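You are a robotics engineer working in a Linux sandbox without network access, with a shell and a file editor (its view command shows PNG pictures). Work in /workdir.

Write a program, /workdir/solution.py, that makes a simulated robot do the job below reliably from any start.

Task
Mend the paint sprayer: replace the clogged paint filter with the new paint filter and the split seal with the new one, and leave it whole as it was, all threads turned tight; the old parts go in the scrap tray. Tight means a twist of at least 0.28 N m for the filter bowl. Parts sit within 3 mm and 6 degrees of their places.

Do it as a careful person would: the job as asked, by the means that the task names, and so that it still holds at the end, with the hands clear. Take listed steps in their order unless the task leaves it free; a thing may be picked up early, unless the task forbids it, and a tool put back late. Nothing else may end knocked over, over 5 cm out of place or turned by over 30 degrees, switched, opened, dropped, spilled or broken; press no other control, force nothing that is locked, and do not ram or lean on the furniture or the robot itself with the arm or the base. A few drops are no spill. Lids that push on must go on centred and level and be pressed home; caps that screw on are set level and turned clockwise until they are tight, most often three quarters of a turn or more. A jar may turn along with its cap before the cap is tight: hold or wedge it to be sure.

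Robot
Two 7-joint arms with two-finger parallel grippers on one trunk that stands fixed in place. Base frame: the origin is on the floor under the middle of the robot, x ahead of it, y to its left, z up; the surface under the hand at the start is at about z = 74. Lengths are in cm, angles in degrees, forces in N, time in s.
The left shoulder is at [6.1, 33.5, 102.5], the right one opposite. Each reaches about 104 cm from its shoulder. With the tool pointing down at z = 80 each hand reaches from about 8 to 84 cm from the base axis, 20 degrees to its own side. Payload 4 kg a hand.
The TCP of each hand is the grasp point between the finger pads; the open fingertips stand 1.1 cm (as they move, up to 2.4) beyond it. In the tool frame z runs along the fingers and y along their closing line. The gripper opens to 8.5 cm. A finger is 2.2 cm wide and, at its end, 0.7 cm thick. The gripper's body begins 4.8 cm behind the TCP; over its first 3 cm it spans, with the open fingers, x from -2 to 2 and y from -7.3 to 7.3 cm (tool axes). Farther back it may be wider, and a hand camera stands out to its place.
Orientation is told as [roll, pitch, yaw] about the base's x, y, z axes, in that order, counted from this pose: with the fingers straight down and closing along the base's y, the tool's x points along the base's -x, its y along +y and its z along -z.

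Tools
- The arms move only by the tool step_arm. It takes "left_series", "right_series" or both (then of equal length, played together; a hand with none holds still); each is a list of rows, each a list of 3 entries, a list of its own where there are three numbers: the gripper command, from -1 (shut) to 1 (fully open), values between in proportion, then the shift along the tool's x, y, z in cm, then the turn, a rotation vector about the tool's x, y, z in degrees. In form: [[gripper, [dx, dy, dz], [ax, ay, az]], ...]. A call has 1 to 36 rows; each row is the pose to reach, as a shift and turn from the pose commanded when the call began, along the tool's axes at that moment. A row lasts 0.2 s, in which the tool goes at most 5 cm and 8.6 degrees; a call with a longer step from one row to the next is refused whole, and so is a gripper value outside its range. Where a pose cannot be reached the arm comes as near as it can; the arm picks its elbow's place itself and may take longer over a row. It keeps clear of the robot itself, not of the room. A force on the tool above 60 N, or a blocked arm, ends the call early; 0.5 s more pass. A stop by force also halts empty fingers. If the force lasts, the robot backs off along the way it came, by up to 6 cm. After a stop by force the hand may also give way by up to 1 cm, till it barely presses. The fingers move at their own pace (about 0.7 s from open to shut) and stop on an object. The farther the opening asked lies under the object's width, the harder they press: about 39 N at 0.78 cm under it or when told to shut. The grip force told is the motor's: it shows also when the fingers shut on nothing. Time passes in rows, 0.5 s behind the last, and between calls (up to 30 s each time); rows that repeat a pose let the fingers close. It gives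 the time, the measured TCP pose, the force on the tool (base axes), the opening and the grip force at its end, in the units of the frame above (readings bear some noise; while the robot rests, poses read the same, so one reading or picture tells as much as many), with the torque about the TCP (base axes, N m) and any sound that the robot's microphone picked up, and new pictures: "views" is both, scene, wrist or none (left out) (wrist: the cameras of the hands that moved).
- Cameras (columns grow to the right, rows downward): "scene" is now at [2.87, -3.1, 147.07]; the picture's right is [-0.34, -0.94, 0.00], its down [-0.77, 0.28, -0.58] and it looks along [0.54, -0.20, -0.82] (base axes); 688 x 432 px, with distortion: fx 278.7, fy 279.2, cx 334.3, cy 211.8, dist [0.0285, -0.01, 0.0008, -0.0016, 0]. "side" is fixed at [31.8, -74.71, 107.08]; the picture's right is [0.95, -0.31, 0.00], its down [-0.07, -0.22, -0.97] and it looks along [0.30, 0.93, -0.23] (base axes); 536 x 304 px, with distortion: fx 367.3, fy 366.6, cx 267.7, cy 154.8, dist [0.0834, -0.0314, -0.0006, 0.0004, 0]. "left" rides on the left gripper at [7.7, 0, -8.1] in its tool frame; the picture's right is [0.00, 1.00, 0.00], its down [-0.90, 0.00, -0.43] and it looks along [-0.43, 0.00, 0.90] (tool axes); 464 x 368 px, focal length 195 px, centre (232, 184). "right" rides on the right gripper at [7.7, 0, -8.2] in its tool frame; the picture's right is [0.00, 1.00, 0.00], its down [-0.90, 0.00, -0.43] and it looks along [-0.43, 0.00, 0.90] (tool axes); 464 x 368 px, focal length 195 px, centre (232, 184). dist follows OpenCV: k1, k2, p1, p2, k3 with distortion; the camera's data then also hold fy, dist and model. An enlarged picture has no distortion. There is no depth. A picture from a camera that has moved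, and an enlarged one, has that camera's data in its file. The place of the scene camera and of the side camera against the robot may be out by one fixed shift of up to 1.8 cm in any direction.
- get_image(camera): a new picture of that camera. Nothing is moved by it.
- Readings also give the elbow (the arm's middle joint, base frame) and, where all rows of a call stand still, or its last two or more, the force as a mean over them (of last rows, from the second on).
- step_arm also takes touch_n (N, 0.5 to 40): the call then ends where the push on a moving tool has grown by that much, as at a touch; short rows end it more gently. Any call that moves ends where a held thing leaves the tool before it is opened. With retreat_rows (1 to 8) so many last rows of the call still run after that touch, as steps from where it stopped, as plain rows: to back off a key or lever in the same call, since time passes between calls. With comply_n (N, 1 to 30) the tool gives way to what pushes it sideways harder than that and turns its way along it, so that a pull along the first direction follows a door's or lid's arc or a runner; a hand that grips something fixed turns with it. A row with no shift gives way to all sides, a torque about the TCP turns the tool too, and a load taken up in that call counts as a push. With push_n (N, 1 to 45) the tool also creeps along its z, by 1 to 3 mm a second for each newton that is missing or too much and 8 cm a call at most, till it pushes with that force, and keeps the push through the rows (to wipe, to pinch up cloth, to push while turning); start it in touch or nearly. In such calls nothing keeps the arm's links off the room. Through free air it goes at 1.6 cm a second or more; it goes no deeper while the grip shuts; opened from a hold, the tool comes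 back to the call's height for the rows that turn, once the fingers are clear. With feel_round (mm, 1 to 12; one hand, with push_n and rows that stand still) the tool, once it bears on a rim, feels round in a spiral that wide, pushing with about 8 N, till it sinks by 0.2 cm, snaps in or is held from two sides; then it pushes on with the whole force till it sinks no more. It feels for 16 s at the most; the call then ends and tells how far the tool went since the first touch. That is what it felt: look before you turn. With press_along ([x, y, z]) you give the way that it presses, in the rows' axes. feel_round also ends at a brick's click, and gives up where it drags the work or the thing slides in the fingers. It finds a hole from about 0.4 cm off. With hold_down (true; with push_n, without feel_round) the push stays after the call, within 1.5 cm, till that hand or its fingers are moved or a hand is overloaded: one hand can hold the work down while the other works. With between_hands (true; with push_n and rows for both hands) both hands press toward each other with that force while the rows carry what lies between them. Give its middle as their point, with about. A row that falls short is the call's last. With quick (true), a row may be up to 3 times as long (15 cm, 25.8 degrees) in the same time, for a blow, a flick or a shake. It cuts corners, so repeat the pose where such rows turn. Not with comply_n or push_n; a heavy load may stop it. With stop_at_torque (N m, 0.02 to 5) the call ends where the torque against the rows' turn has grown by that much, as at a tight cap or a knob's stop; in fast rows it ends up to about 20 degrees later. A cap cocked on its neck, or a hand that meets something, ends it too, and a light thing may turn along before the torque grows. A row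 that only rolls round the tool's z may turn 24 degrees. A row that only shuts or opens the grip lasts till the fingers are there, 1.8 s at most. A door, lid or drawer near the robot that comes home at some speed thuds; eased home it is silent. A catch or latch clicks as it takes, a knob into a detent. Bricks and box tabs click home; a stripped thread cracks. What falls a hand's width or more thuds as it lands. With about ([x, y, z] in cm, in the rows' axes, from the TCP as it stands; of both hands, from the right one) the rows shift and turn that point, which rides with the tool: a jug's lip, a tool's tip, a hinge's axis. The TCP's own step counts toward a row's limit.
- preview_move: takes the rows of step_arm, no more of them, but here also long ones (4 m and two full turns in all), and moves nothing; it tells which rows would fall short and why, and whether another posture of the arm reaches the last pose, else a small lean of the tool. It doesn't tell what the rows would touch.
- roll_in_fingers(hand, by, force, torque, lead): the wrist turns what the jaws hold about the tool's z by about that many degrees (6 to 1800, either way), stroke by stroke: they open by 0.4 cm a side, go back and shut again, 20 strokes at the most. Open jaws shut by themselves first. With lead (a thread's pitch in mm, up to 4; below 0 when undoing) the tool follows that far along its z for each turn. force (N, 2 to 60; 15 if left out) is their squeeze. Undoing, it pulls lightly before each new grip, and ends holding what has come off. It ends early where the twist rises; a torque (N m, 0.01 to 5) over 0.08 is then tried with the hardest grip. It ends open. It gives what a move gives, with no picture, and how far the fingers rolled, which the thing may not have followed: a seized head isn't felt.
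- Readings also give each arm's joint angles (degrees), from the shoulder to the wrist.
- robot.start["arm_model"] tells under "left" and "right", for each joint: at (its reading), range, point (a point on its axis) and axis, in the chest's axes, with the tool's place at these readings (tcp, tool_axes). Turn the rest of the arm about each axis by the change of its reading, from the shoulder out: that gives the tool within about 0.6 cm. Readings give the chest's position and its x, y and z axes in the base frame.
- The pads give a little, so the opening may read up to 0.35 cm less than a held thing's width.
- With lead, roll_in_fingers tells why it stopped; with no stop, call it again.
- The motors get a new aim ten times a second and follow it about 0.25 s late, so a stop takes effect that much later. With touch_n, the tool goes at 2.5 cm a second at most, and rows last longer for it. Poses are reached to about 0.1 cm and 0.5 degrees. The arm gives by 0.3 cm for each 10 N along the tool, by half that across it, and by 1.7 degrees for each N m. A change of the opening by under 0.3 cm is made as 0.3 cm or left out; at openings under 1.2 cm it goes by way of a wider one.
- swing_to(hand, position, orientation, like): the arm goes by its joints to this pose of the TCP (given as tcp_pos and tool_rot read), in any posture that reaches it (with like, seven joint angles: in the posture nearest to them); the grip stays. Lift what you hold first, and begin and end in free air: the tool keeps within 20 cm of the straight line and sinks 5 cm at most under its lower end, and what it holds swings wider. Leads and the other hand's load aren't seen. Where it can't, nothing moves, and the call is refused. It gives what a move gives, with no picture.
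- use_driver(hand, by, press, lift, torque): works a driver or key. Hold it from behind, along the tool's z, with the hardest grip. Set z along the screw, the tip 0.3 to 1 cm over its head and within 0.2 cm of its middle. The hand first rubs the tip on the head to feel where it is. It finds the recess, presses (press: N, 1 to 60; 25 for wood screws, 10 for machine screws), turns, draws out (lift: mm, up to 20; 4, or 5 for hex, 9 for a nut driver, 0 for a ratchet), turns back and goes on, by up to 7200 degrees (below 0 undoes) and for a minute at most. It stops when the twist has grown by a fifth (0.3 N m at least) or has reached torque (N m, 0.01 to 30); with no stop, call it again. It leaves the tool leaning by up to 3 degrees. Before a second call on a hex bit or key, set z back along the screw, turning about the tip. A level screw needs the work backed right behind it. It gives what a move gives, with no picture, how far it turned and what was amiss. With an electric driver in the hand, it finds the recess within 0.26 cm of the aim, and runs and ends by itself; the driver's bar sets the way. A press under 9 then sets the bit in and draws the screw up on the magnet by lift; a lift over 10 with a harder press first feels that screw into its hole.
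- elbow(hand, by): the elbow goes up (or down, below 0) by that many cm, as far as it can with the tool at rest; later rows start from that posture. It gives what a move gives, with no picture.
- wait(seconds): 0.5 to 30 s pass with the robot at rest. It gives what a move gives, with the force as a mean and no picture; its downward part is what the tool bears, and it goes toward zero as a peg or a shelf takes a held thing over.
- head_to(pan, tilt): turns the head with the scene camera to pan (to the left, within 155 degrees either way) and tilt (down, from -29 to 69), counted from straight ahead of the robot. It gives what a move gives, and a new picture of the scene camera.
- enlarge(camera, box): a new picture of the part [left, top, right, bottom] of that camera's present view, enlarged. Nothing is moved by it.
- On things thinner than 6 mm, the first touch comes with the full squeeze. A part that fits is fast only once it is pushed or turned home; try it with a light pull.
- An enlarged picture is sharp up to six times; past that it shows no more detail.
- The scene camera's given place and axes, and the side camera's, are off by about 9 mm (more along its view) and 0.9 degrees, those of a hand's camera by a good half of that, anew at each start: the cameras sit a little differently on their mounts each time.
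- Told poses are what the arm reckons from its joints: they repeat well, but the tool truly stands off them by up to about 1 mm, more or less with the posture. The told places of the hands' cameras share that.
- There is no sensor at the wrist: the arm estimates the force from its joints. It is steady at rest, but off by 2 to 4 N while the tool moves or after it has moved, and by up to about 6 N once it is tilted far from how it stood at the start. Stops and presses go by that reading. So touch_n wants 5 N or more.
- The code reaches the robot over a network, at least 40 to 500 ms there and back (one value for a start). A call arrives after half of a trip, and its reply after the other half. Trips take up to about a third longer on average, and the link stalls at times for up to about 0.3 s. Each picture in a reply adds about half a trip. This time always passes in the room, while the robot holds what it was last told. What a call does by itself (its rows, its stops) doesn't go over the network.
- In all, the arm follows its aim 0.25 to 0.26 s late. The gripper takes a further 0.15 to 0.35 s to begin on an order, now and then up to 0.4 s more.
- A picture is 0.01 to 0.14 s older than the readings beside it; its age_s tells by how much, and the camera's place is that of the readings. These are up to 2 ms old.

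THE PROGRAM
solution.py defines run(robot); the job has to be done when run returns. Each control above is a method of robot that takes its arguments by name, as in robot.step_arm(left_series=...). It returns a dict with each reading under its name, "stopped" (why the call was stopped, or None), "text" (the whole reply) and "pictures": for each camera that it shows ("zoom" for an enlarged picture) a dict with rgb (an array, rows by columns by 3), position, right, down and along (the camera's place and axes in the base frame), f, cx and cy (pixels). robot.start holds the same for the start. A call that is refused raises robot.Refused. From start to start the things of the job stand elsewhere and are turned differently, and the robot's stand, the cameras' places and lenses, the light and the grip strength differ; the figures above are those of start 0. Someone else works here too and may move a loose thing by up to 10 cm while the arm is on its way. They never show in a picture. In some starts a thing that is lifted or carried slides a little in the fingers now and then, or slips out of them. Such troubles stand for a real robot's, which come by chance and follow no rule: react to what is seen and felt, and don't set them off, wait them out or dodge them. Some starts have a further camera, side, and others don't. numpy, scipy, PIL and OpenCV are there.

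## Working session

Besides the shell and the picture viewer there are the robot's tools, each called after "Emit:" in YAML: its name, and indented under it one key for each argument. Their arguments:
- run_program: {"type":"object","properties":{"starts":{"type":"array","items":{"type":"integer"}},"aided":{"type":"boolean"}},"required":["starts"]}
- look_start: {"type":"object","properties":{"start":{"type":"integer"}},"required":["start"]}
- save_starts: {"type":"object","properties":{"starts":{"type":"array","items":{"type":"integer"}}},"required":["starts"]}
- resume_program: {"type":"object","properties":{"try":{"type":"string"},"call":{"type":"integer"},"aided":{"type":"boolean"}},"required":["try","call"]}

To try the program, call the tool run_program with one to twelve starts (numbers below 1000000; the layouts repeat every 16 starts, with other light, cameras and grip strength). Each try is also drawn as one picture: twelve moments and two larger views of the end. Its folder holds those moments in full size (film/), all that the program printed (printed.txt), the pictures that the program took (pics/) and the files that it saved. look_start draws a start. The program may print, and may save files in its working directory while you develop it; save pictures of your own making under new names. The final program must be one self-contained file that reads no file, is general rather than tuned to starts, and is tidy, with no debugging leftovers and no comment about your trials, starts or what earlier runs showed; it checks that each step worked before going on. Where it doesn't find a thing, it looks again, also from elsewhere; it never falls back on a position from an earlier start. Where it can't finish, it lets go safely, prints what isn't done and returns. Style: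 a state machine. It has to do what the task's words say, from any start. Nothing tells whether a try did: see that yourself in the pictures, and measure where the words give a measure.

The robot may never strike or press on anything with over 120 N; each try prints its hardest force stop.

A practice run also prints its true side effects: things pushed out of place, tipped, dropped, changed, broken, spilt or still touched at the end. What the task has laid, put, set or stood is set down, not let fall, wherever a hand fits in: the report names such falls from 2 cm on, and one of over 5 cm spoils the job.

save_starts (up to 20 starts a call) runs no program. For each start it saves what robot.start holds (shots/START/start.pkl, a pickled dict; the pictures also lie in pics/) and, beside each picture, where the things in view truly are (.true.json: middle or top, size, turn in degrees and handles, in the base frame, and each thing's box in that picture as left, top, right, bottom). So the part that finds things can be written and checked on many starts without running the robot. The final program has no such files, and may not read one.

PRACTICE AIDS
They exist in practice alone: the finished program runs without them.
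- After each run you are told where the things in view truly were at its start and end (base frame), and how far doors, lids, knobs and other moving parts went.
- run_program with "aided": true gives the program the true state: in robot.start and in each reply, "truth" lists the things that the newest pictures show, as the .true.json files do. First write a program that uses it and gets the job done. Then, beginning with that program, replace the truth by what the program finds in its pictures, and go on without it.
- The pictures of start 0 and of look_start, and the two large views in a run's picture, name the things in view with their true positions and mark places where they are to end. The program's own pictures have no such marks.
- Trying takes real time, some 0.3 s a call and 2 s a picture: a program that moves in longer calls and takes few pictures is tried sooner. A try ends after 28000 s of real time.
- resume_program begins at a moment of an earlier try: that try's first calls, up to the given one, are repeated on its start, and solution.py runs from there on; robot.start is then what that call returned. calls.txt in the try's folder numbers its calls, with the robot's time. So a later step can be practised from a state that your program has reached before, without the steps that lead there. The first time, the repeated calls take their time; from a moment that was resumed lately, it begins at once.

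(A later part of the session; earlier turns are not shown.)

Emit:
run_program:
  starts: [800,801,802,803,804,805,806,807,808,809,810,811]

```text
start 800: the program ran to its end; ended at 749 s after 221 calls; force stops 0; side effects: none; picture: runs/074_start800/film.png
truly, at the start (base frame, cm): new seal middle [66.5, -7.5, 76.6], turned -180.0 degrees; new paint filter middle [60.7, -2.3, 77.6], turned 95.0 degrees; filter bowl middle [59.0, 5.0, 84.6], turned -90.0 degrees; scrap tray top [50.8, -17.5, 74.4], turned -93.0 degrees; scrap tray middle [50.8, -17.5, 75.5], turned -93.0 degrees; tub of joint compound middle [52.0, -57.0, 93.5], turned -76.0 degrees; countertop sample middle [55.0, 39.5, 74.9], turned 3.0 degrees
truly, at the end (base frame, cm): new seal middle [59.0, 4.9, 81.0], turned -151.0 degrees; new paint filter middle [59.0, 5.0, 84.4], turned 95.0 degrees; filter bowl middle [59.0, 5.0, 84.6], turned -76.0 degrees; clogged paint filter middle [52.2, -19.2, 75.6], turned -4.0 degrees; split seal middle [47.8, -17.4, 74.6], turned -90.0 degrees; scrap tray top [50.8, -17.5, 74.4], turned -93.0 degrees; tub of joint compound middle [52.0, -57.0, 93.5], turned -76.0 degrees; cup of water middle [51.0, -77.0, 93.5], turned -86.0 degrees; countertop sample middle [55.0, 39.5, 74.9], turned 3.0 degrees; brown mailer right front ear middle [49.7, 57.8, 74.1], turned to -0.0 degrees (shut 90.0, open 0.0); compound mixer paddle middle [75.8, -62.0, 126.9], turned to -0.0 degrees (shut 0.0, open 360.0); brown mailer right inner wall middle [59.0, 49.8, 74.1], turned to 0.0 degrees (shut 90.0, open 0.0); brown mailer right wall top middle [59.0, 53.3, 74.1], turned to 0.0 degrees (shut 90.0, open 0.0); brown mailer right outer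 wall middle [59.0, 56.9, 74.1], turned to 0.0 degrees (shut 90.0, open 0.0); brown mailer front wall middle [49.6, 70.0, 74.1], turned to 0.0 degrees (shut 90.0, open 0.0)
truly, parts that move: compound mixer paddle turns from 0 (shut) to 360 (open) degrees: -0 at the start, -0 to -0 on the way, -0 at the end; brown mailer right front ear turns from 90 (shut) to 0 (open) degrees: -0 at the start, -0 to -0 on the way, -0 at the end; brown mailer right inner wall turns from 90 (shut) to 0 (open) degrees: 0 at the start, 0 to 0 on the way, 0 at the end; brown mailer right wall top turns from 90 (shut) to 0 (open) degrees: 0 at the start, 0 to 0 on the way, 0 at the end; brown mailer right outer wall turns from 90 (shut) to 0 (open) degrees: 0 at the start, 0 to 0 on the way, 0 at the end; brown mailer front wall turns from 90 (shut) to 0 (open) degrees: 0 at the start, 0 to 0 on the way, 0 at the end
The sprayer is mended.

start 801: the program ran to its end; ended at 687 s after 217 calls; force stops 0; side effects: none; picture: runs/074_start801/film.png
truly, at the start (base frame, cm): new seal middle [66.5, -7.5, 76.6], turned 180.0 degrees; new paint filter middle [65.7, 1.5, 77.6], turned -12.0 degrees; filter bowl middle [59.0, 5.0, 84.6], turned -90.0 degrees; scrap tray top [51.6, -6.8, 74.4], turned -175.0 degrees; scrap tray middle [51.6, -6.8, 75.5], turned -175.0 degrees
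truly, at the end (base frame, cm): new seal middle [59.0, 5.0, 81.0], turned -137.0 degrees; new paint filter middle [59.0, 5.0, 84.4], turned 3.0 degrees; filter bowl middle [59.0, 5.0, 84.6], turned 169.0 degrees; clogged paint filter middle [50.1, -8.8, 75.6], turned -175.0 degrees; split seal middle [54.5, -6.5, 74.6], turned -135.0 degrees; scrap tray top [51.6, -6.8, 74.4], turned -175.0 degrees; tub of joint compound middle [52.0, -57.0, 93.5], turned -76.0 degrees; cup of water middle [51.0, -77.0, 93.5], turned -86.0 degrees; countertop sample middle [55.0, 39.5, 74.9], turned 3.0 degrees; brown mailer right front ear middle [49.8, 57.7, 74.1], turned to -0.0 degrees (shut 90.0, open 0.0); compound mixer paddle middle [75.7, -62.0, 126.9], turned to -0.0 degrees (shut 0.0, open 360.0); brown mailer right inner wall middle [59.0, 49.8, 74.1], turned to 0.0 degrees (shut 90.0, open 0.0); brown mailer right wall top middle [59.0, 53.3, 74.1], turned to 0.0 degrees (shut 90.0, open 0.0); brown mailer right outer wall middle [59.0, 56.9, 74.1], turned to 0.0 degrees (shut 90.0, open 0.0); brown mailer front wall middle [49.7, 70.0, 74.1], turned to 0.0 degrees (shut 90.0, open 0.0)
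truly, parts that move: compound mixer paddle turns from 0 (shut) to 360 (open) degrees: -0 at the start, -0 to -0 on the way, -0 at the end; brown mailer right front ear turns from 90 (shut) to 0 (open) degrees: -0 at the start, -0 to -0 on the way, -0 at the end; brown mailer right inner wall turns from 90 (shut) to 0 (open) degrees: 0 at the start, 0 to 0 on the way, 0 at the end; brown mailer right wall top turns from 90 (shut) to 0 (open) degrees: 0 at the start, 0 to 0 on the way, 0 at the end; brown mailer right outer wall turns from 90 (shut) to 0 (open) degrees: 0 at the start, 0 to 0 on the way, 0 at the end; brown mailer front wall turns from 90 (shut) to 0 (open) degrees: 0 at the start, 0 to 0 on the way, 0 at the end
The sprayer is mended.

start 802: the program ran to its end; ended at 761 s after 225 calls; force stops 0; side effects: none; picture: runs/074_start802/film.png
truly, at the start (base frame, cm): new seal middle [66.5, -2.5, 76.6], turned 180.0 degrees; new paint filter middle [75.7, -11.0, 77.6], turned -57.0 degrees; filter bowl middle [59.0, 10.0, 84.6], turned -90.0 degrees; scrap tray top [71.1, 11.4, 74.4], turned 90.0 degrees; tub of joint compound middle [52.0, -52.0, 93.5], turned -76.0 degrees
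truly, at the end (base frame, cm): new seal middle [59.1, 10.0, 81.0], turned 176.0 degrees; new paint filter middle [59.0, 10.0, 84.4], turned -27.0 degrees; filter bowl middle [59.0, 10.0, 84.6], turned -90.0 degrees; clogged paint filter middle [69.8, 12.9, 75.6], turned 179.0 degrees; split seal middle [74.0, 10.5, 74.6], turned -45.0 degrees; scrap tray top [71.1, 11.4, 74.4], turned 90.0 degrees; tub of joint compound middle [52.0, -52.0, 93.5], turned -76.0 degrees; cup of water middle [51.0, -72.0, 93.5], turned -86.0 degrees; compound mixer paddle middle [75.7, -57.0, 126.9], turned to -0.0 degrees (shut 0.0, open 360.0); countertop sample middle [55.0, 44.5, 74.9], turned 3.0 degrees; brown mailer right front ear middle [49.8, 62.7, 74.1], turned to -0.0 degrees (shut 90.0, open 0.0); brown mailer right inner wall middle [59.0, 54.8, 74.1], turned to 0.0 degrees (shut 90.0, open 0.0); brown mailer right wall top middle [59.0, 58.3, 74.1], turned to 0.0 degrees (shut 90.0, open 0.0); brown mailer right outer wall middle [59.0, 61.9, 74.1], turned to 0.0 degrees (shut 90.0, open 0.0)
truly, parts that move: compound mixer paddle turns from 0 (shut) to 360 (open) degrees: -0 at the start, -0 to -0 on the way, -0 at the end; brown mailer right front ear turns from 90 (shut) to 0 (open) degrees: -0 at the start, -0 to -0 on the way, -0 at the end; brown mailer right inner wall turns from 90 (shut) to 0 (open) degrees: 0 at the start, 0 to 0 on the way, 0 at the end; brown mailer right wall top turns from 90 (shut) to 0 (open) degrees: 0 at the start, 0 to 0 on the way, 0 at the end; brown mailer right outer wall turns from 90 (shut) to 0 (open) degrees: 0 at the start, 0 to 0 on the way, 0 at the end; brown mailer right back ear turns from 90 (shut) to 0 (open) degrees: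 0 at the start, 0 to 0 on the way, 0 at the end; brown mailer right lid wing turns from 90 (shut) to 0 (open) degrees: 0 at the start, 0 to 0 on the way, 0 at the end
The sprayer is mended.

start 803: the program ran to its end; ended at 694 s after 217 calls; force stops 0; side effects: none; picture: runs/074_start803/film.png
truly, at the start (base frame, cm): new seal middle [66.5, -12.5, 76.6], turned 180.0 degrees; new paint filter middle [75.6, -0.6, 77.6], turned 28.0 degrees; filter bowl middle [59.0, 0.0, 84.6], turned -90.0 degrees; scrap tray top [61.3, -25.3, 74.4], turned -122.0 degrees
truly, at the end (base frame, cm): new seal middle [59.0, 0.0, 81.0], turned -180.0 degrees; new paint filter middle [59.0, 0.0, 84.4], turned 43.0 degrees; filter bowl middle [59.0, 0.0, 84.6], turned -85.0 degrees; clogged paint filter middle [63.0, -25.4, 75.6], turned -122.0 degrees; split seal middle [59.7, -27.9, 74.6], turned -150.0 degrees; scrap tray top [61.3, -25.3, 74.4], turned -122.0 degrees; tub of joint compound middle [52.0, -62.0, 93.5], turned -76.0 degrees; brown mailer right front ear middle [49.8, 52.7, 74.1], turned to -0.0 degrees (shut 90.0, open 0.0); countertop sample middle [55.0, 34.5, 74.9], turned 3.0 degrees; brown mailer right inner wall middle [59.0, 44.8, 74.1], turned to 0.0 degrees (shut 90.0, open 0.0); brown mailer right wall top middle [59.0, 48.3, 74.1], turned to 0.0 degrees (shut 90.0, open 0.0); brown mailer right outer wall middle [59.0, 51.9, 74.1], turned to 0.0 degrees (shut 90.0, open 0.0); cup of water middle [51.0, -82.0, 93.5], turned -86.0 degrees; brown mailer front wall middle [49.7, 65.0, 74.1], turned to 0.0 degrees (shut 90.0, open 0.0); compound mixer paddle middle [75.7, -67.0, 126.9], turned to -0.0 degrees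 (shut 0.0, open 360.0); brown mailer middle [59.0, 65.0, 74.1], turned -90.0 degrees
truly, parts that move: compound mixer paddle turns from 0 (shut) to 360 (open) degrees: -0 at the start, -0 to -0 on the way, -0 at the end; brown mailer right front ear turns from 90 (shut) to 0 (open) degrees: -0 at the start, -0 to -0 on the way, -0 at the end; brown mailer right inner wall turns from 90 (shut) to 0 (open) degrees: 0 at the start, 0 to 0 on the way, 0 at the end; brown mailer right wall top turns from 90 (shut) to 0 (open) degrees: 0 at the start, 0 to 0 on the way, 0 at the end; brown mailer right outer wall turns from 90 (shut) to 0 (open) degrees: 0 at the start, 0 to 0 on the way, 0 at the end; brown mailer front wall turns from 90 (shut) to 0 (open) degrees: 0 at the start, 0 to 0 on the way, 0 at the end
The sprayer is mended.

start 804: the program ran to its end; ended at 700 s after 222 calls; force stops 0; side effects: none; picture: runs/074_start804/film.png
truly, at the start (base frame, cm): new seal middle [66.5, -7.5, 76.6], turned 180.0 degrees; new paint filter middle [72.0, 1.2, 75.2], turned 1.0 degrees; filter bowl middle [59.0, 5.0, 84.6], turned -90.0 degrees; scrap tray top [52.1, -17.2, 74.4], turned -82.0 degrees; scrap tray middle [52.1, -17.2, 75.5], turned -82.0 degrees; tub of joint compound middle [52.0, -57.0, 93.5], turned -76.0 degrees
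truly, at the end (base frame, cm): 
truly, parts that move: compound mixer paddle turns from 0 (shut) to 360 (open) degrees: -0 at the start, -0 to -0 on the way, -0 at the end; brown mailer right front ear turns from 90 (shut) to 0 (open) degrees: -0 at the start, -0 to -0 on the way, -0 at the end; brown mailer right inner wall turns from 90 (shut) to 0 (open) degrees: 0 at the start, 0 to 0 on the way, 0 at the end; brown mailer right wall top turns from 90 (shut) to 0 (open) degrees: 0 at the start, 0 to 0 on the way, 0 at the end; brown mailer right outer wall turns from 90 (shut) to 0 (open) degrees: 0 at the start, 0 to 0 on the way, 0 at the end; brown mailer front wall turns from 90 (shut) to 0 (open) degrees: 0 at the start, 0 to 0 on the way, 0 at the end
The sprayer is mended.

start 805: the program ran to its end; ended at 711 s after 227 calls; force stops 0; side effects: none; picture: runs/074_start805/film.png
truly, at the start (base frame, cm): new seal middle [66.5, -12.5, 76.6], turned 180.0 degrees; new paint filter middle [51.5, 1.6, 77.6], turned -99.0 degrees; filter bowl middle [59.0, 0.0, 84.6], turned -90.0 degrees; scrap tray top [53.1, -11.7, 74.4], turned -98.0 degrees; scrap tray middle [53.1, -11.7, 75.5], turned -98.0 degrees
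truly, at the end (base frame, cm): new seal middle [59.0, 0.0, 81.0], turned 180.0 degrees; new paint filter middle [59.0, 0.0, 84.4], turned -129.0 degrees; filter bowl middle [59.0, 0.0, 84.6], turned -99.0 degrees; clogged paint filter middle [54.4, -13.6, 75.6], turned 82.0 degrees; split seal middle [53.4, -8.9, 74.6], turned -104.0 degrees; scrap tray top [53.1, -11.7, 74.4], turned -98.0 degrees; tub of joint compound middle [52.0, -62.0, 93.5], turned -76.0 degrees; brown mailer right front ear middle [49.8, 52.7, 74.1], turned to -0.0 degrees (shut 90.0, open 0.0); countertop sample middle [55.0, 34.5, 74.9], turned 3.0 degrees; brown mailer right inner wall middle [59.0, 44.8, 74.1], turned to 0.0 degrees (shut 90.0, open 0.0); brown mailer right wall top middle [59.0, 48.3, 74.1], turned to 0.0 degrees (shut 90.0, open 0.0); brown mailer right outer wall middle [59.0, 51.9, 74.1], turned to 0.0 degrees (shut 90.0, open 0.0); cup of water middle [51.0, -82.0, 93.5], turned -86.0 degrees; brown mailer front wall middle [49.7, 65.0, 74.1], turned to 0.0 degrees (shut 90.0, open 0.0); compound mixer paddle middle [75.7, -67.0, 126.9], turned to -0.0 degrees (shut 0.0, open 360.0); brown mailer middle [59.0, 65.0, 74.1], turned -90.0 degrees
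truly, parts that move: compound mixer paddle turns from 0 (shut) to 360 (open) degrees: -0 at the start, -0 to -0 on the way, -0 at the end; brown mailer right front ear turns from 90 (shut) to 0 (open) degrees: -0 at the start, -0 to -0 on the way, -0 at the end; brown mailer right inner wall turns from 90 (shut) to 0 (open) degrees: 0 at the start, 0 to 0 on the way, 0 at the end; brown mailer right wall top turns from 90 (shut) to 0 (open) degrees: 0 at the start, 0 to 0 on the way, 0 at the end; brown mailer right outer wall turns from 90 (shut) to 0 (open) degrees: 0 at the start, 0 to 0 on the way, 0 at the end; brown mailer front wall turns from 90 (shut) to 0 (open) degrees: 0 at the start, 0 to 0 on the way, 0 at the end; brown mailer right back ear turns from 90 (shut) to 0 (open) degrees: 0 at the start, 0 to 0 on the way, 0 at the end; brown mailer right lid wing turns from 90 (shut) to 0 (open) degrees: 0 at the start, 0 to 0 on the way, 0 at the end
The sprayer is mended.

start 806: the program ran to its end; ended at 660 s after 208 calls; force stops 0; side effects: none; picture: runs/074_start806/film.png
truly, at the start (base frame, cm): new seal middle [66.5, -7.5, 76.6], turned -180.0 degrees; new paint filter middle [80.3, -13.0, 77.6], turned -85.0 degrees; filter bowl middle [59.0, 5.0, 84.6], turned -90.0 degrees; scrap tray top [52.3, -9.9, 74.4], turned -84.0 degrees
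truly, at the end (base frame, cm): new seal middle [59.0, 5.0, 81.0], turned -138.0 degrees; new paint filter middle [59.0, 5.0, 84.4], turned -70.0 degrees; filter bowl middle [59.0, 5.0, 84.6], turned -85.0 degrees; clogged paint filter middle [49.0, -8.2, 75.6], turned 18.0 degrees; split seal middle [55.3, -9.6, 74.6], turned 135.0 degrees; scrap tray top [52.3, -9.9, 74.4], turned -84.0 degrees; tub of joint compound middle [52.0, -57.0, 93.5], turned -76.0 degrees; cup of water middle [51.0, -77.0, 93.5], turned -86.0 degrees; countertop sample middle [55.0, 39.5, 74.9], turned 3.0 degrees; brown mailer right front ear middle [49.7, 57.8, 74.1], turned to -0.0 degrees (shut 90.0, open 0.0); compound mixer paddle middle [75.8, -62.0, 126.9], turned to -0.0 degrees (shut 0.0, open 360.0); brown mailer right inner wall middle [59.0, 49.8, 74.1], turned to 0.0 degrees (shut 90.0, open 0.0); brown mailer right wall top middle [59.0, 53.3, 74.1], turned to 0.0 degrees (shut 90.0, open 0.0); brown mailer right outer wall middle [59.0, 56.9, 74.1], turned to 0.0 degrees (shut 90.0, open 0.0); brown mailer front wall middle [49.6, 70.0, 74.1], turned to 0.0 degrees (shut 90.0, open 0.0)
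truly, parts that move: compound mixer paddle turns from 0 (shut) to 360 (open) degrees: -0 at the start, -0 to -0 on the way, -0 at the end; brown mailer right front ear turns from 90 (shut) to 0 (open) degrees: -0 at the start, -0 to -0 on the way, -0 at the end; brown mailer right inner wall turns from 90 (shut) to 0 (open) degrees: 0 at the start, 0 to 0 on the way, 0 at the end; brown mailer right wall top turns from 90 (shut) to 0 (open) degrees: 0 at the start, 0 to 0 on the way, 0 at the end; brown mailer right outer wall turns from 90 (shut) to 0 (open) degrees: 0 at the start, 0 to 0 on the way, 0 at the end; brown mailer front wall turns from 90 (shut) to 0 (open) degrees: 0 at the start, 0 to 0 on the way, 0 at the end; brown mailer right back ear turns from 90 (shut) to 0 (open) degrees: 0 at the start, 0 to 0 on the way, 0 at the end
The sprayer is mended.

start 807: the program ran to its end; ended at 285 s after 133 calls; force stops 0; side effects: none; picture: runs/074_start807/film.png
truly, at the start (base frame, cm): new seal middle [66.5, 12.5, 76.6], turned 180.0 degrees; new paint filter middle [56.6, 32.3, 78.4], turned -32.0 degrees; filter bowl middle [59.0, 25.0, 84.6], turned -90.0 degrees; scrap tray top [53.7, 9.0, 74.4], turned -122.0 degrees; scrap tray middle [53.7, 9.0, 75.5], turned -122.0 degrees; tub of joint compound middle [52.0, -37.0, 93.5], turned -76.0 degrees
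truly, at the end (base frame, cm): new seal middle [66.5, 12.5, 76.6], turned 180.0 degrees; new paint filter middle [56.6, 32.3, 78.4], turned -32.0 degrees; filter bowl middle [59.0, 25.0, 84.6], turned -90.0 degrees; scrap tray top [53.7, 9.0, 74.4], turned -122.0 degrees; tub of joint compound middle [52.0, -37.0, 93.5], turned -76.0 degrees; cup of water middle [51.0, -57.0, 93.5], turned -86.0 degrees; compound mixer paddle middle [75.7, -42.0, 126.9], turned to -0.0 degrees (shut 0.0, open 360.0); countertop sample middle [55.0, 59.5, 74.9], turned 3.0 degrees
truly, parts that move: compound mixer paddle turns from 0 (shut) to 360 (open) degrees: -0 at the start, -0 to -0 on the way, -0 at the end
find_part: the right hand was stopped: the way is out of reach
find_part: the right hand was stopped: the way is out of reach
find_part: the right hand was stopped: the way is out of reach
find_part: the right hand was stopped: the way is out of reach
find_part: the right hand was stopped: the way is out of reach
find_part: the right hand was stopped: the way is out of reach
find_part: the right hand was stopped: the way is out of reach
find_part: the right hand was stopped: the way is out of reach
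find_part: the right hand was stopped: the way is out of reach
find_part: the right hand was stopped: the way is out of reach
find_part: the right hand was stopped: the way is out of reach
find_part: the right hand was stopped: the way is out of reach
find_part: the right hand was stopped: the way is out of reach
find_part: the right hand was stopped: the way is out of reach
find_part: the right hand was stopped: the way is out of reach
find_part: the right hand was stopped: the way is out of reach
find_part: the right hand was stopped: the way is out of reach
find_part: the right hand was stopped: the way is out of reach
find_part: the right hand was stopped: the way is out of reach
find_part: the right hand was stopped: the way is out of reach
find_part: the right hand was stopped: the way is out of reach
Not done: the clogged filter is not in the tray; the split seal is not in the tray; the new seal is not fitted; the new filter is not fitted.

start 808: the program ran to its end; ended at 704 s after 225 calls; force stops 0; side effects: none; picture: runs/074_start808/film.png
truly, at the start (base frame, cm): new seal middle [66.5, -7.5, 76.6], turned 180.0 degrees; new paint filter middle [75.9, -10.2, 78.8], turned -151.0 degrees; filter bowl middle [59.0, 5.0, 84.6], turned -90.0 degrees; scrap tray top [53.9, -11.3, 74.4], turned -109.0 degrees; scrap tray middle [53.9, -11.3, 75.5], turned -109.0 degrees; tub of joint compound middle [52.0, -57.0, 93.5], turned -76.0 degrees
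truly, at the end (base frame, cm): new seal middle [59.0, 5.0, 81.0], turned -166.0 degrees; new paint filter middle [59.0, 4.9, 84.4], turned -136.0 degrees; filter bowl middle [59.0, 5.0, 84.6], turned -98.0 degrees; clogged paint filter middle [51.6, -12.3, 75.6], turned -19.0 degrees; split seal middle [56.7, -12.3, 74.6], turned -30.0 degrees; scrap tray top [54.0, -11.3, 74.4], turned -109.0 degrees; tub of joint compound middle [52.0, -57.0, 93.5], turned -76.0 degrees; cup of water middle [51.0, -77.0, 93.5], turned -86.0 degrees; countertop sample middle [55.0, 39.5, 74.9], turned 3.0 degrees; brown mailer right front ear middle [49.8, 57.7, 74.1], turned to -0.0 degrees (shut 90.0, open 0.0); brown mailer right inner wall middle [59.0, 49.8, 74.1], turned to 0.0 degrees (shut 90.0, open 0.0); brown mailer right wall top middle [59.0, 53.3, 74.1], turned to 0.0 degrees (shut 90.0, open 0.0); brown mailer right outer wall middle [59.0, 56.9, 74.1], turned to 0.0 degrees (shut 90.0, open 0.0); brown mailer front wall middle [49.7, 70.0, 74.1], turned to 0.0 degrees (shut 90.0, open 0.0)
truly, parts that move: brown mailer right front ear turns from 90 (shut) to 0 (open) degrees: -0 at the start, -0 to -0 on the way, -0 at the end; brown mailer right inner wall turns from 90 (shut) to 0 (open) degrees: 0 at the start, 0 to 0 on the way, 0 at the end; brown mailer right wall top turns from 90 (shut) to 0 (open) degrees: 0 at the start, 0 to 0 on the way, 0 at the end; brown mailer right outer wall turns from 90 (shut) to 0 (open) degrees: 0 at the start, 0 to 0 on the way, 0 at the end; brown mailer front wall turns from 90 (shut) to 0 (open) degrees: 0 at the start, 0 to 0 on the way, 0 at the end; brown mailer right back ear turns from 90 (shut) to 0 (open) degrees: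 0 at the start, 0 to 0 on the way, 0 at the end; brown mailer right lid wing turns from 90 (shut) to 0 (open) degrees: 0 at the start, 0 to 0 on the way, 0 at the end; brown mailer back wall turns from 90 (shut) to 0 (open) degrees: -0 at the start, -0 to -0 on the way, -0 at the end
The sprayer is mended.

start 809: the program ran to its end; ended at 649 s after 217 calls; force stops 0; side effects: none; picture: runs/074_start809/film.png
truly, at the start (base frame, cm): new seal middle [66.5, -7.5, 76.6], turned 180.0 degrees; new paint filter middle [77.9, -10.7, 77.6], turned 134.0 degrees; filter bowl middle [59.0, 5.0, 84.6], turned -90.0 degrees; scrap tray top [50.5, -16.2, 74.4], turned -90.0 degrees; scrap tray middle [50.5, -16.2, 75.5], turned -90.0 degrees
truly, at the end (base frame, cm): new seal middle [59.1, 5.0, 81.0], turned -152.0 degrees; new paint filter middle [59.0, 5.0, 84.4], turned 149.0 degrees; filter bowl middle [59.0, 5.0, 84.6], turned -103.0 degrees; clogged paint filter middle [51.5, -17.9, 75.6], turned 0.0 degrees; split seal middle [47.3, -16.2, 74.6], turned -90.0 degrees; scrap tray top [50.5, -16.2, 74.4], turned -90.0 degrees; tub of joint compound middle [52.0, -57.0, 93.5], turned -76.0 degrees; cup of water middle [51.0, -77.0, 93.5], turned -86.0 degrees; countertop sample middle [55.0, 39.5, 74.9], turned 3.0 degrees; brown mailer right front ear middle [49.8, 57.7, 74.1], turned to -0.0 degrees (shut 90.0, open 0.0); compound mixer paddle middle [75.7, -62.0, 126.9], turned to -0.0 degrees (shut 0.0, open 360.0); brown mailer right inner wall middle [59.0, 49.8, 74.1], turned to 0.0 degrees (shut 90.0, open 0.0); brown mailer right wall top middle [59.0, 53.3, 74.1], turned to 0.0 degrees (shut 90.0, open 0.0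); brown mailer right outer wall middle [59.0, 56.9, 74.1], turned to 0.0 degrees (shut 90.0, open 0.0); brown mailer front wall middle [49.7, 70.0, 74.1], turned to 0.0 degrees (shut 90.0, open 0.0)
truly, parts that move: compound mixer paddle turns from 0 (shut) to 360 (open) degrees: -0 at the start, -0 to -0 on the way, -0 at the end; brown mailer right front ear turns from 90 (shut) to 0 (open) degrees: -0 at the start, -0 to -0 on the way, -0 at the end; brown mailer right inner wall turns from 90 (shut) to 0 (open) degrees: 0 at the start, 0 to 0 on the way, 0 at the end; brown mailer right wall top turns from 90 (shut) to 0 (open) degrees: 0 at the start, 0 to 0 on the way, 0 at the end; brown mailer right outer wall turns from 90 (shut) to 0 (open) degrees: 0 at the start, 0 to 0 on the way, 0 at the end; brown mailer front wall turns from 90 (shut) to 0 (open) degrees: 0 at the start, 0 to 0 on the way, 0 at the end
The sprayer is mended.

start 810: the program ran to its end; ended at 660 s after 215 calls; force stops 0; side effects: none; picture: runs/074_start810/film.png
truly, at the start (base frame, cm): new seal middle [66.5, -7.5, 76.6], turned 180.0 degrees; new paint filter middle [75.4, 2.0, 77.6], turned 89.0 degrees; filter bowl middle [59.0, 5.0, 84.6], turned -90.0 degrees; scrap tray top [51.6, -17.0, 74.4], turned -93.0 degrees; countertop sample middle [55.0, 39.5, 74.9], turned 3.0 degrees
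truly, at the end (base frame, cm): new seal middle [59.0, 5.0, 81.0], turned -172.0 degrees; new paint filter middle [59.0, 4.9, 84.4], turned 104.0 degrees; filter bowl middle [59.0, 5.0, 84.6], turned -100.0 degrees; clogged paint filter middle [52.9, -19.0, 75.6], turned -4.0 degrees; split seal middle [48.6, -16.8, 74.6], turned -60.0 degrees; scrap tray top [51.6, -17.1, 74.4], turned -93.0 degrees; tub of joint compound middle [52.0, -57.0, 93.5], turned -76.0 degrees; cup of water middle [51.0, -77.0, 93.5], turned -86.0 degrees; countertop sample middle [55.0, 39.5, 74.9], turned 3.0 degrees; brown mailer right front ear middle [49.8, 57.7, 74.1], turned to -0.0 degrees (shut 90.0, open 0.0); compound mixer paddle middle [75.7, -62.0, 126.9], turned to -0.0 degrees (shut 0.0, open 360.0); brown mailer right inner wall middle [59.0, 49.8, 74.1], turned to 0.0 degrees (shut 90.0, open 0.0); brown mailer right wall top middle [59.0, 53.3, 74.1], turned to 0.0 degrees (shut 90.0, open 0.0); brown mailer right outer wall middle [59.0, 56.9, 74.1], turned to 0.0 degrees (shut 90.0, open 0.0); brown mailer front wall middle [49.7, 70.0, 74.1], turned to 0.0 degrees (shut 90.0, open 0.0)
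truly, parts that move: compound mixer paddle turns from 0 (shut) to 360 (open) degrees: -0 at the start, -0 to -0 on the way, -0 at the end; brown mailer right front ear turns from 90 (shut) to 0 (open) degrees: -0 at the start, -0 to -0 on the way, -0 at the end; brown mailer right inner wall turns from 90 (shut) to 0 (open) degrees: 0 at the start, 0 to 0 on the way, 0 at the end; brown mailer right wall top turns from 90 (shut) to 0 (open) degrees: 0 at the start, 0 to 0 on the way, 0 at the end; brown mailer right outer wall turns from 90 (shut) to 0 (open) degrees: 0 at the start, 0 to 0 on the way, 0 at the end; brown mailer front wall turns from 90 (shut) to 0 (open) degrees: 0 at the start, 0 to 0 on the way, 0 at the end
The sprayer is mended.

start 811: the program ran to its end; ended at 665 s after 224 calls; force stops 0; side effects: none; picture: runs/074_start811/film.png
truly, at the start (base frame, cm): new seal middle [66.5, -2.5, 76.6], turned 180.0 degrees; new paint filter middle [70.9, 2.5, 77.6], turned -135.0 degrees; filter bowl middle [59.0, 10.0, 84.6], turned -90.0 degrees; scrap tray top [54.3, -2.3, 74.4], turned -112.0 degrees
truly, at the end (base frame, cm): new seal middle [59.1, 10.0, 81.0], turned -160.0 degrees; new paint filter middle [59.0, 9.9, 84.4], turned -147.0 degrees; filter bowl middle [59.0, 10.0, 84.6], turned -149.0 degrees; clogged paint filter middle [56.2, -1.9, 75.6], turned -113.0 degrees; split seal middle [53.3, -5.4, 74.6], turned -60.0 degrees; scrap tray top [54.4, -2.4, 74.4], turned -112.0 degrees; tub of joint compound middle [52.0, -52.0, 93.5], turned -76.0 degrees; cup of water middle [51.0, -72.0, 93.5], turned -86.0 degrees; countertop sample middle [55.0, 44.5, 74.9], turned 3.0 degrees; brown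 mailer right front ear middle [49.8, 62.7, 74.1], turned to -0.0 degrees (shut 90.0, open 0.0); brown mailer right inner wall middle [59.0, 54.8, 74.1], turned to 0.0 degrees (shut 90.0, open 0.0); brown mailer right wall top middle [59.0, 58.3, 74.1], turned to 0.0 degrees (shut 90.0, open 0.0); brown mailer right outer wall middle [59.0, 61.9, 74.1], turned to 0.0 degrees (shut 90.0, open 0.0)
truly, parts that move: brown mailer right front ear turns from 90 (shut) to 0 (open) degrees: -0 at the start, -0 to -0 on the way, -0 at the end; brown mailer right inner wall turns from 90 (shut) to 0 (open) degrees: 0 at the start, 0 to 0 on the way, 0 at the end; brown mailer right wall top turns from 90 (shut) to 0 (open) degrees: 0 at the start, 0 to 0 on the way, 0 at the end; brown mailer right outer wall turns from 90 (shut) to 0 (open) degrees: 0 at the start, 0 to 0 on the way, 0 at the end
The sprayer is mended.
```

```bash
cd /workdir && ls && cat runs/074_start807/calls.txt | head -80 && cat runs/074_start807/printed.txt
```

```text
base.py
build.sh
collect.py
dev_drop.py
dev_job.py
dev_log.py
dev_util.py
devlib.py
devplan.py
ed.py
exp.py
final.py
final_044.py
final_055.py
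final_074.py
meas1.py
meas2.py
meas3.py
meas4.py
meas5.py
meas6.py
mont.py
mres.sh
pics
rep.py
resume.sh
runs
sheet.py
shots
solution.py
src
src_bak_027
src_bak_035
src_bak_039
src_bak_044
src_bak_048
src_bak_052
src_bak_054
src_bak_055
src_bak_062
src_bak_067
src_bak_070
src_bak_074
start0
t1.py
t10.py
t11.py
t12.py
t13.py
t14.py
t15.py
t16.py
t17.py
t18.py
t19.py
t2.py
t20.py
t21.py
t22.py
t23.py
t24.py
t25.py
t26.py
t27.py
t28.py
t29.py
t3.py
t30.py
t31.py
t32.py
t33.py
t34.py
t35.py
t36.py
t37.py
t38.py
t39.py
t4.py
t40.py
t41.py
t42.py
t43.py
t44.py
t45.py
t46.py
t47.py
t48.py
t49.py
t5.py
t50.py
t51.py
t52.py
t53.py
t54.py
t55.py
t56.py
t57.py
t58.py
t59.py
t6.py
t7.py
t8.py
t9.py
x_all.py
x_bowl.py
x_bowl2.py
x_bowl3.py
x_small.py
x_swing.py
1 1.3 s step_arm
2 2.3 s step_arm
3 6.1 s step_arm
4 9.9 s step_arm
5 16.5 s swing_to
6 17.7 s head_to
7 18.0 s enlarge
8 21.9 s step_arm
9 22.1 s enlarge
10 23.8 s step_arm
11 24.0 s enlarge
12 27.5 s step_arm
13 27.7 s enlarge
14 33.6 s step_arm
15 33.8 s enlarge
16 36.1 s step_arm
17 36.3 s enlarge
18 38.4 s step_arm
19 38.6 s enlarge
20 45.2 s step_arm
21 46.9 s step_arm
22 52.4 s step_arm
23 52.6 s enlarge
24 55.9 s step_arm
25 56.1 s enlarge
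26 58.6 s step_arm
27 58.8 s enlarge
28 61.5 s step_arm
29 61.7 s enlarge
30 64.4 s step_arm
31 64.6 s enlarge
32 66.9 s step_arm
33 67.1 s enlarge
34 73.4 s step_arm
35 77.0 s step_arm
36 77.2 s enlarge
37 79.9 s step_arm
38 80.1 s enlarge
39 83.5 s step_arm
40 83.7 s enlarge
41 87.0 s step_arm
42 87.2 s get_image
43 89.5 s step_arm
44 89.7 s get_image
45 92.8 s step_arm
46 93.0 s get_image
47 96.3 s step_arm
48 96.5 s get_image
49 101.7 s step_arm
50 104.8 s step_arm
51 105.9 s step_arm
52 109.2 s step_arm
53 110.3 s step_arm
54 113.6 s step_arm
55 114.7 s step_arm
56 118.0 s step_arm
57 119.1 s step_arm
58 122.4 s step_arm
59 123.5 s step_arm
60 126.8 s step_arm
61 127.9 s step_arm
62 131.1 s step_arm
63 132.2 s step_arm
64 135.5 s step_arm
65 136.6 s step_arm
66 139.9 s step_arm
67 141.0 s step_arm
68 144.3 s step_arm
69 145.4 s step_arm
70 148.7 s step_arm
71 149.7 s step_arm
72 153.1 s step_arm
73 154.1 s step_arm
74 157.4 s step_arm
75 158.5 s step_arm
76 161.8 s step_arm
77 162.9 s step_arm
78 166.2 s step_arm
79 167.2 s step_arm
80 170.6 s step_arm
find_part: the right hand was stopped: the way is out of reach
find_part: the right hand was stopped: the way is out of reach
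find_part: the right hand was stopped: the way is out of reach
find_part: the right hand was stopped: the way is out of reach
find_part: the right hand was stopped: the way is out of reach
find_part: the right hand was stopped: the way is out of reach
find_part: the right hand was stopped: the way is out of reach
find_part: the right hand was stopped: the way is out of reach
find_part: the right hand was stopped: the way is out of reach
find_part: the right hand was stopped: the way is out of reach
find_part: the right hand was stopped: the way is out of reach
find_part: the right hand was stopped: the way is out of reach
find_part: the right hand was stopped: the way is out of reach
find_part: the right hand was stopped: the way is out of reach
find_part: the right hand was stopped: the way is out of reach
find_part: the right hand was stopped: the way is out of reach
find_part: the right hand was stopped: the way is out of reach
find_part: the right hand was stopped: the way is out of reach
find_part: the right hand was stopped: the way is out of reach
find_part: the right hand was stopped: the way is out of reach
find_part: the right hand was stopped: the way is out of reach
Not done: the clogged filter is not in the tray; the split seal is not in the tray; the new seal is not fitted; the new filter is not fitted.
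```

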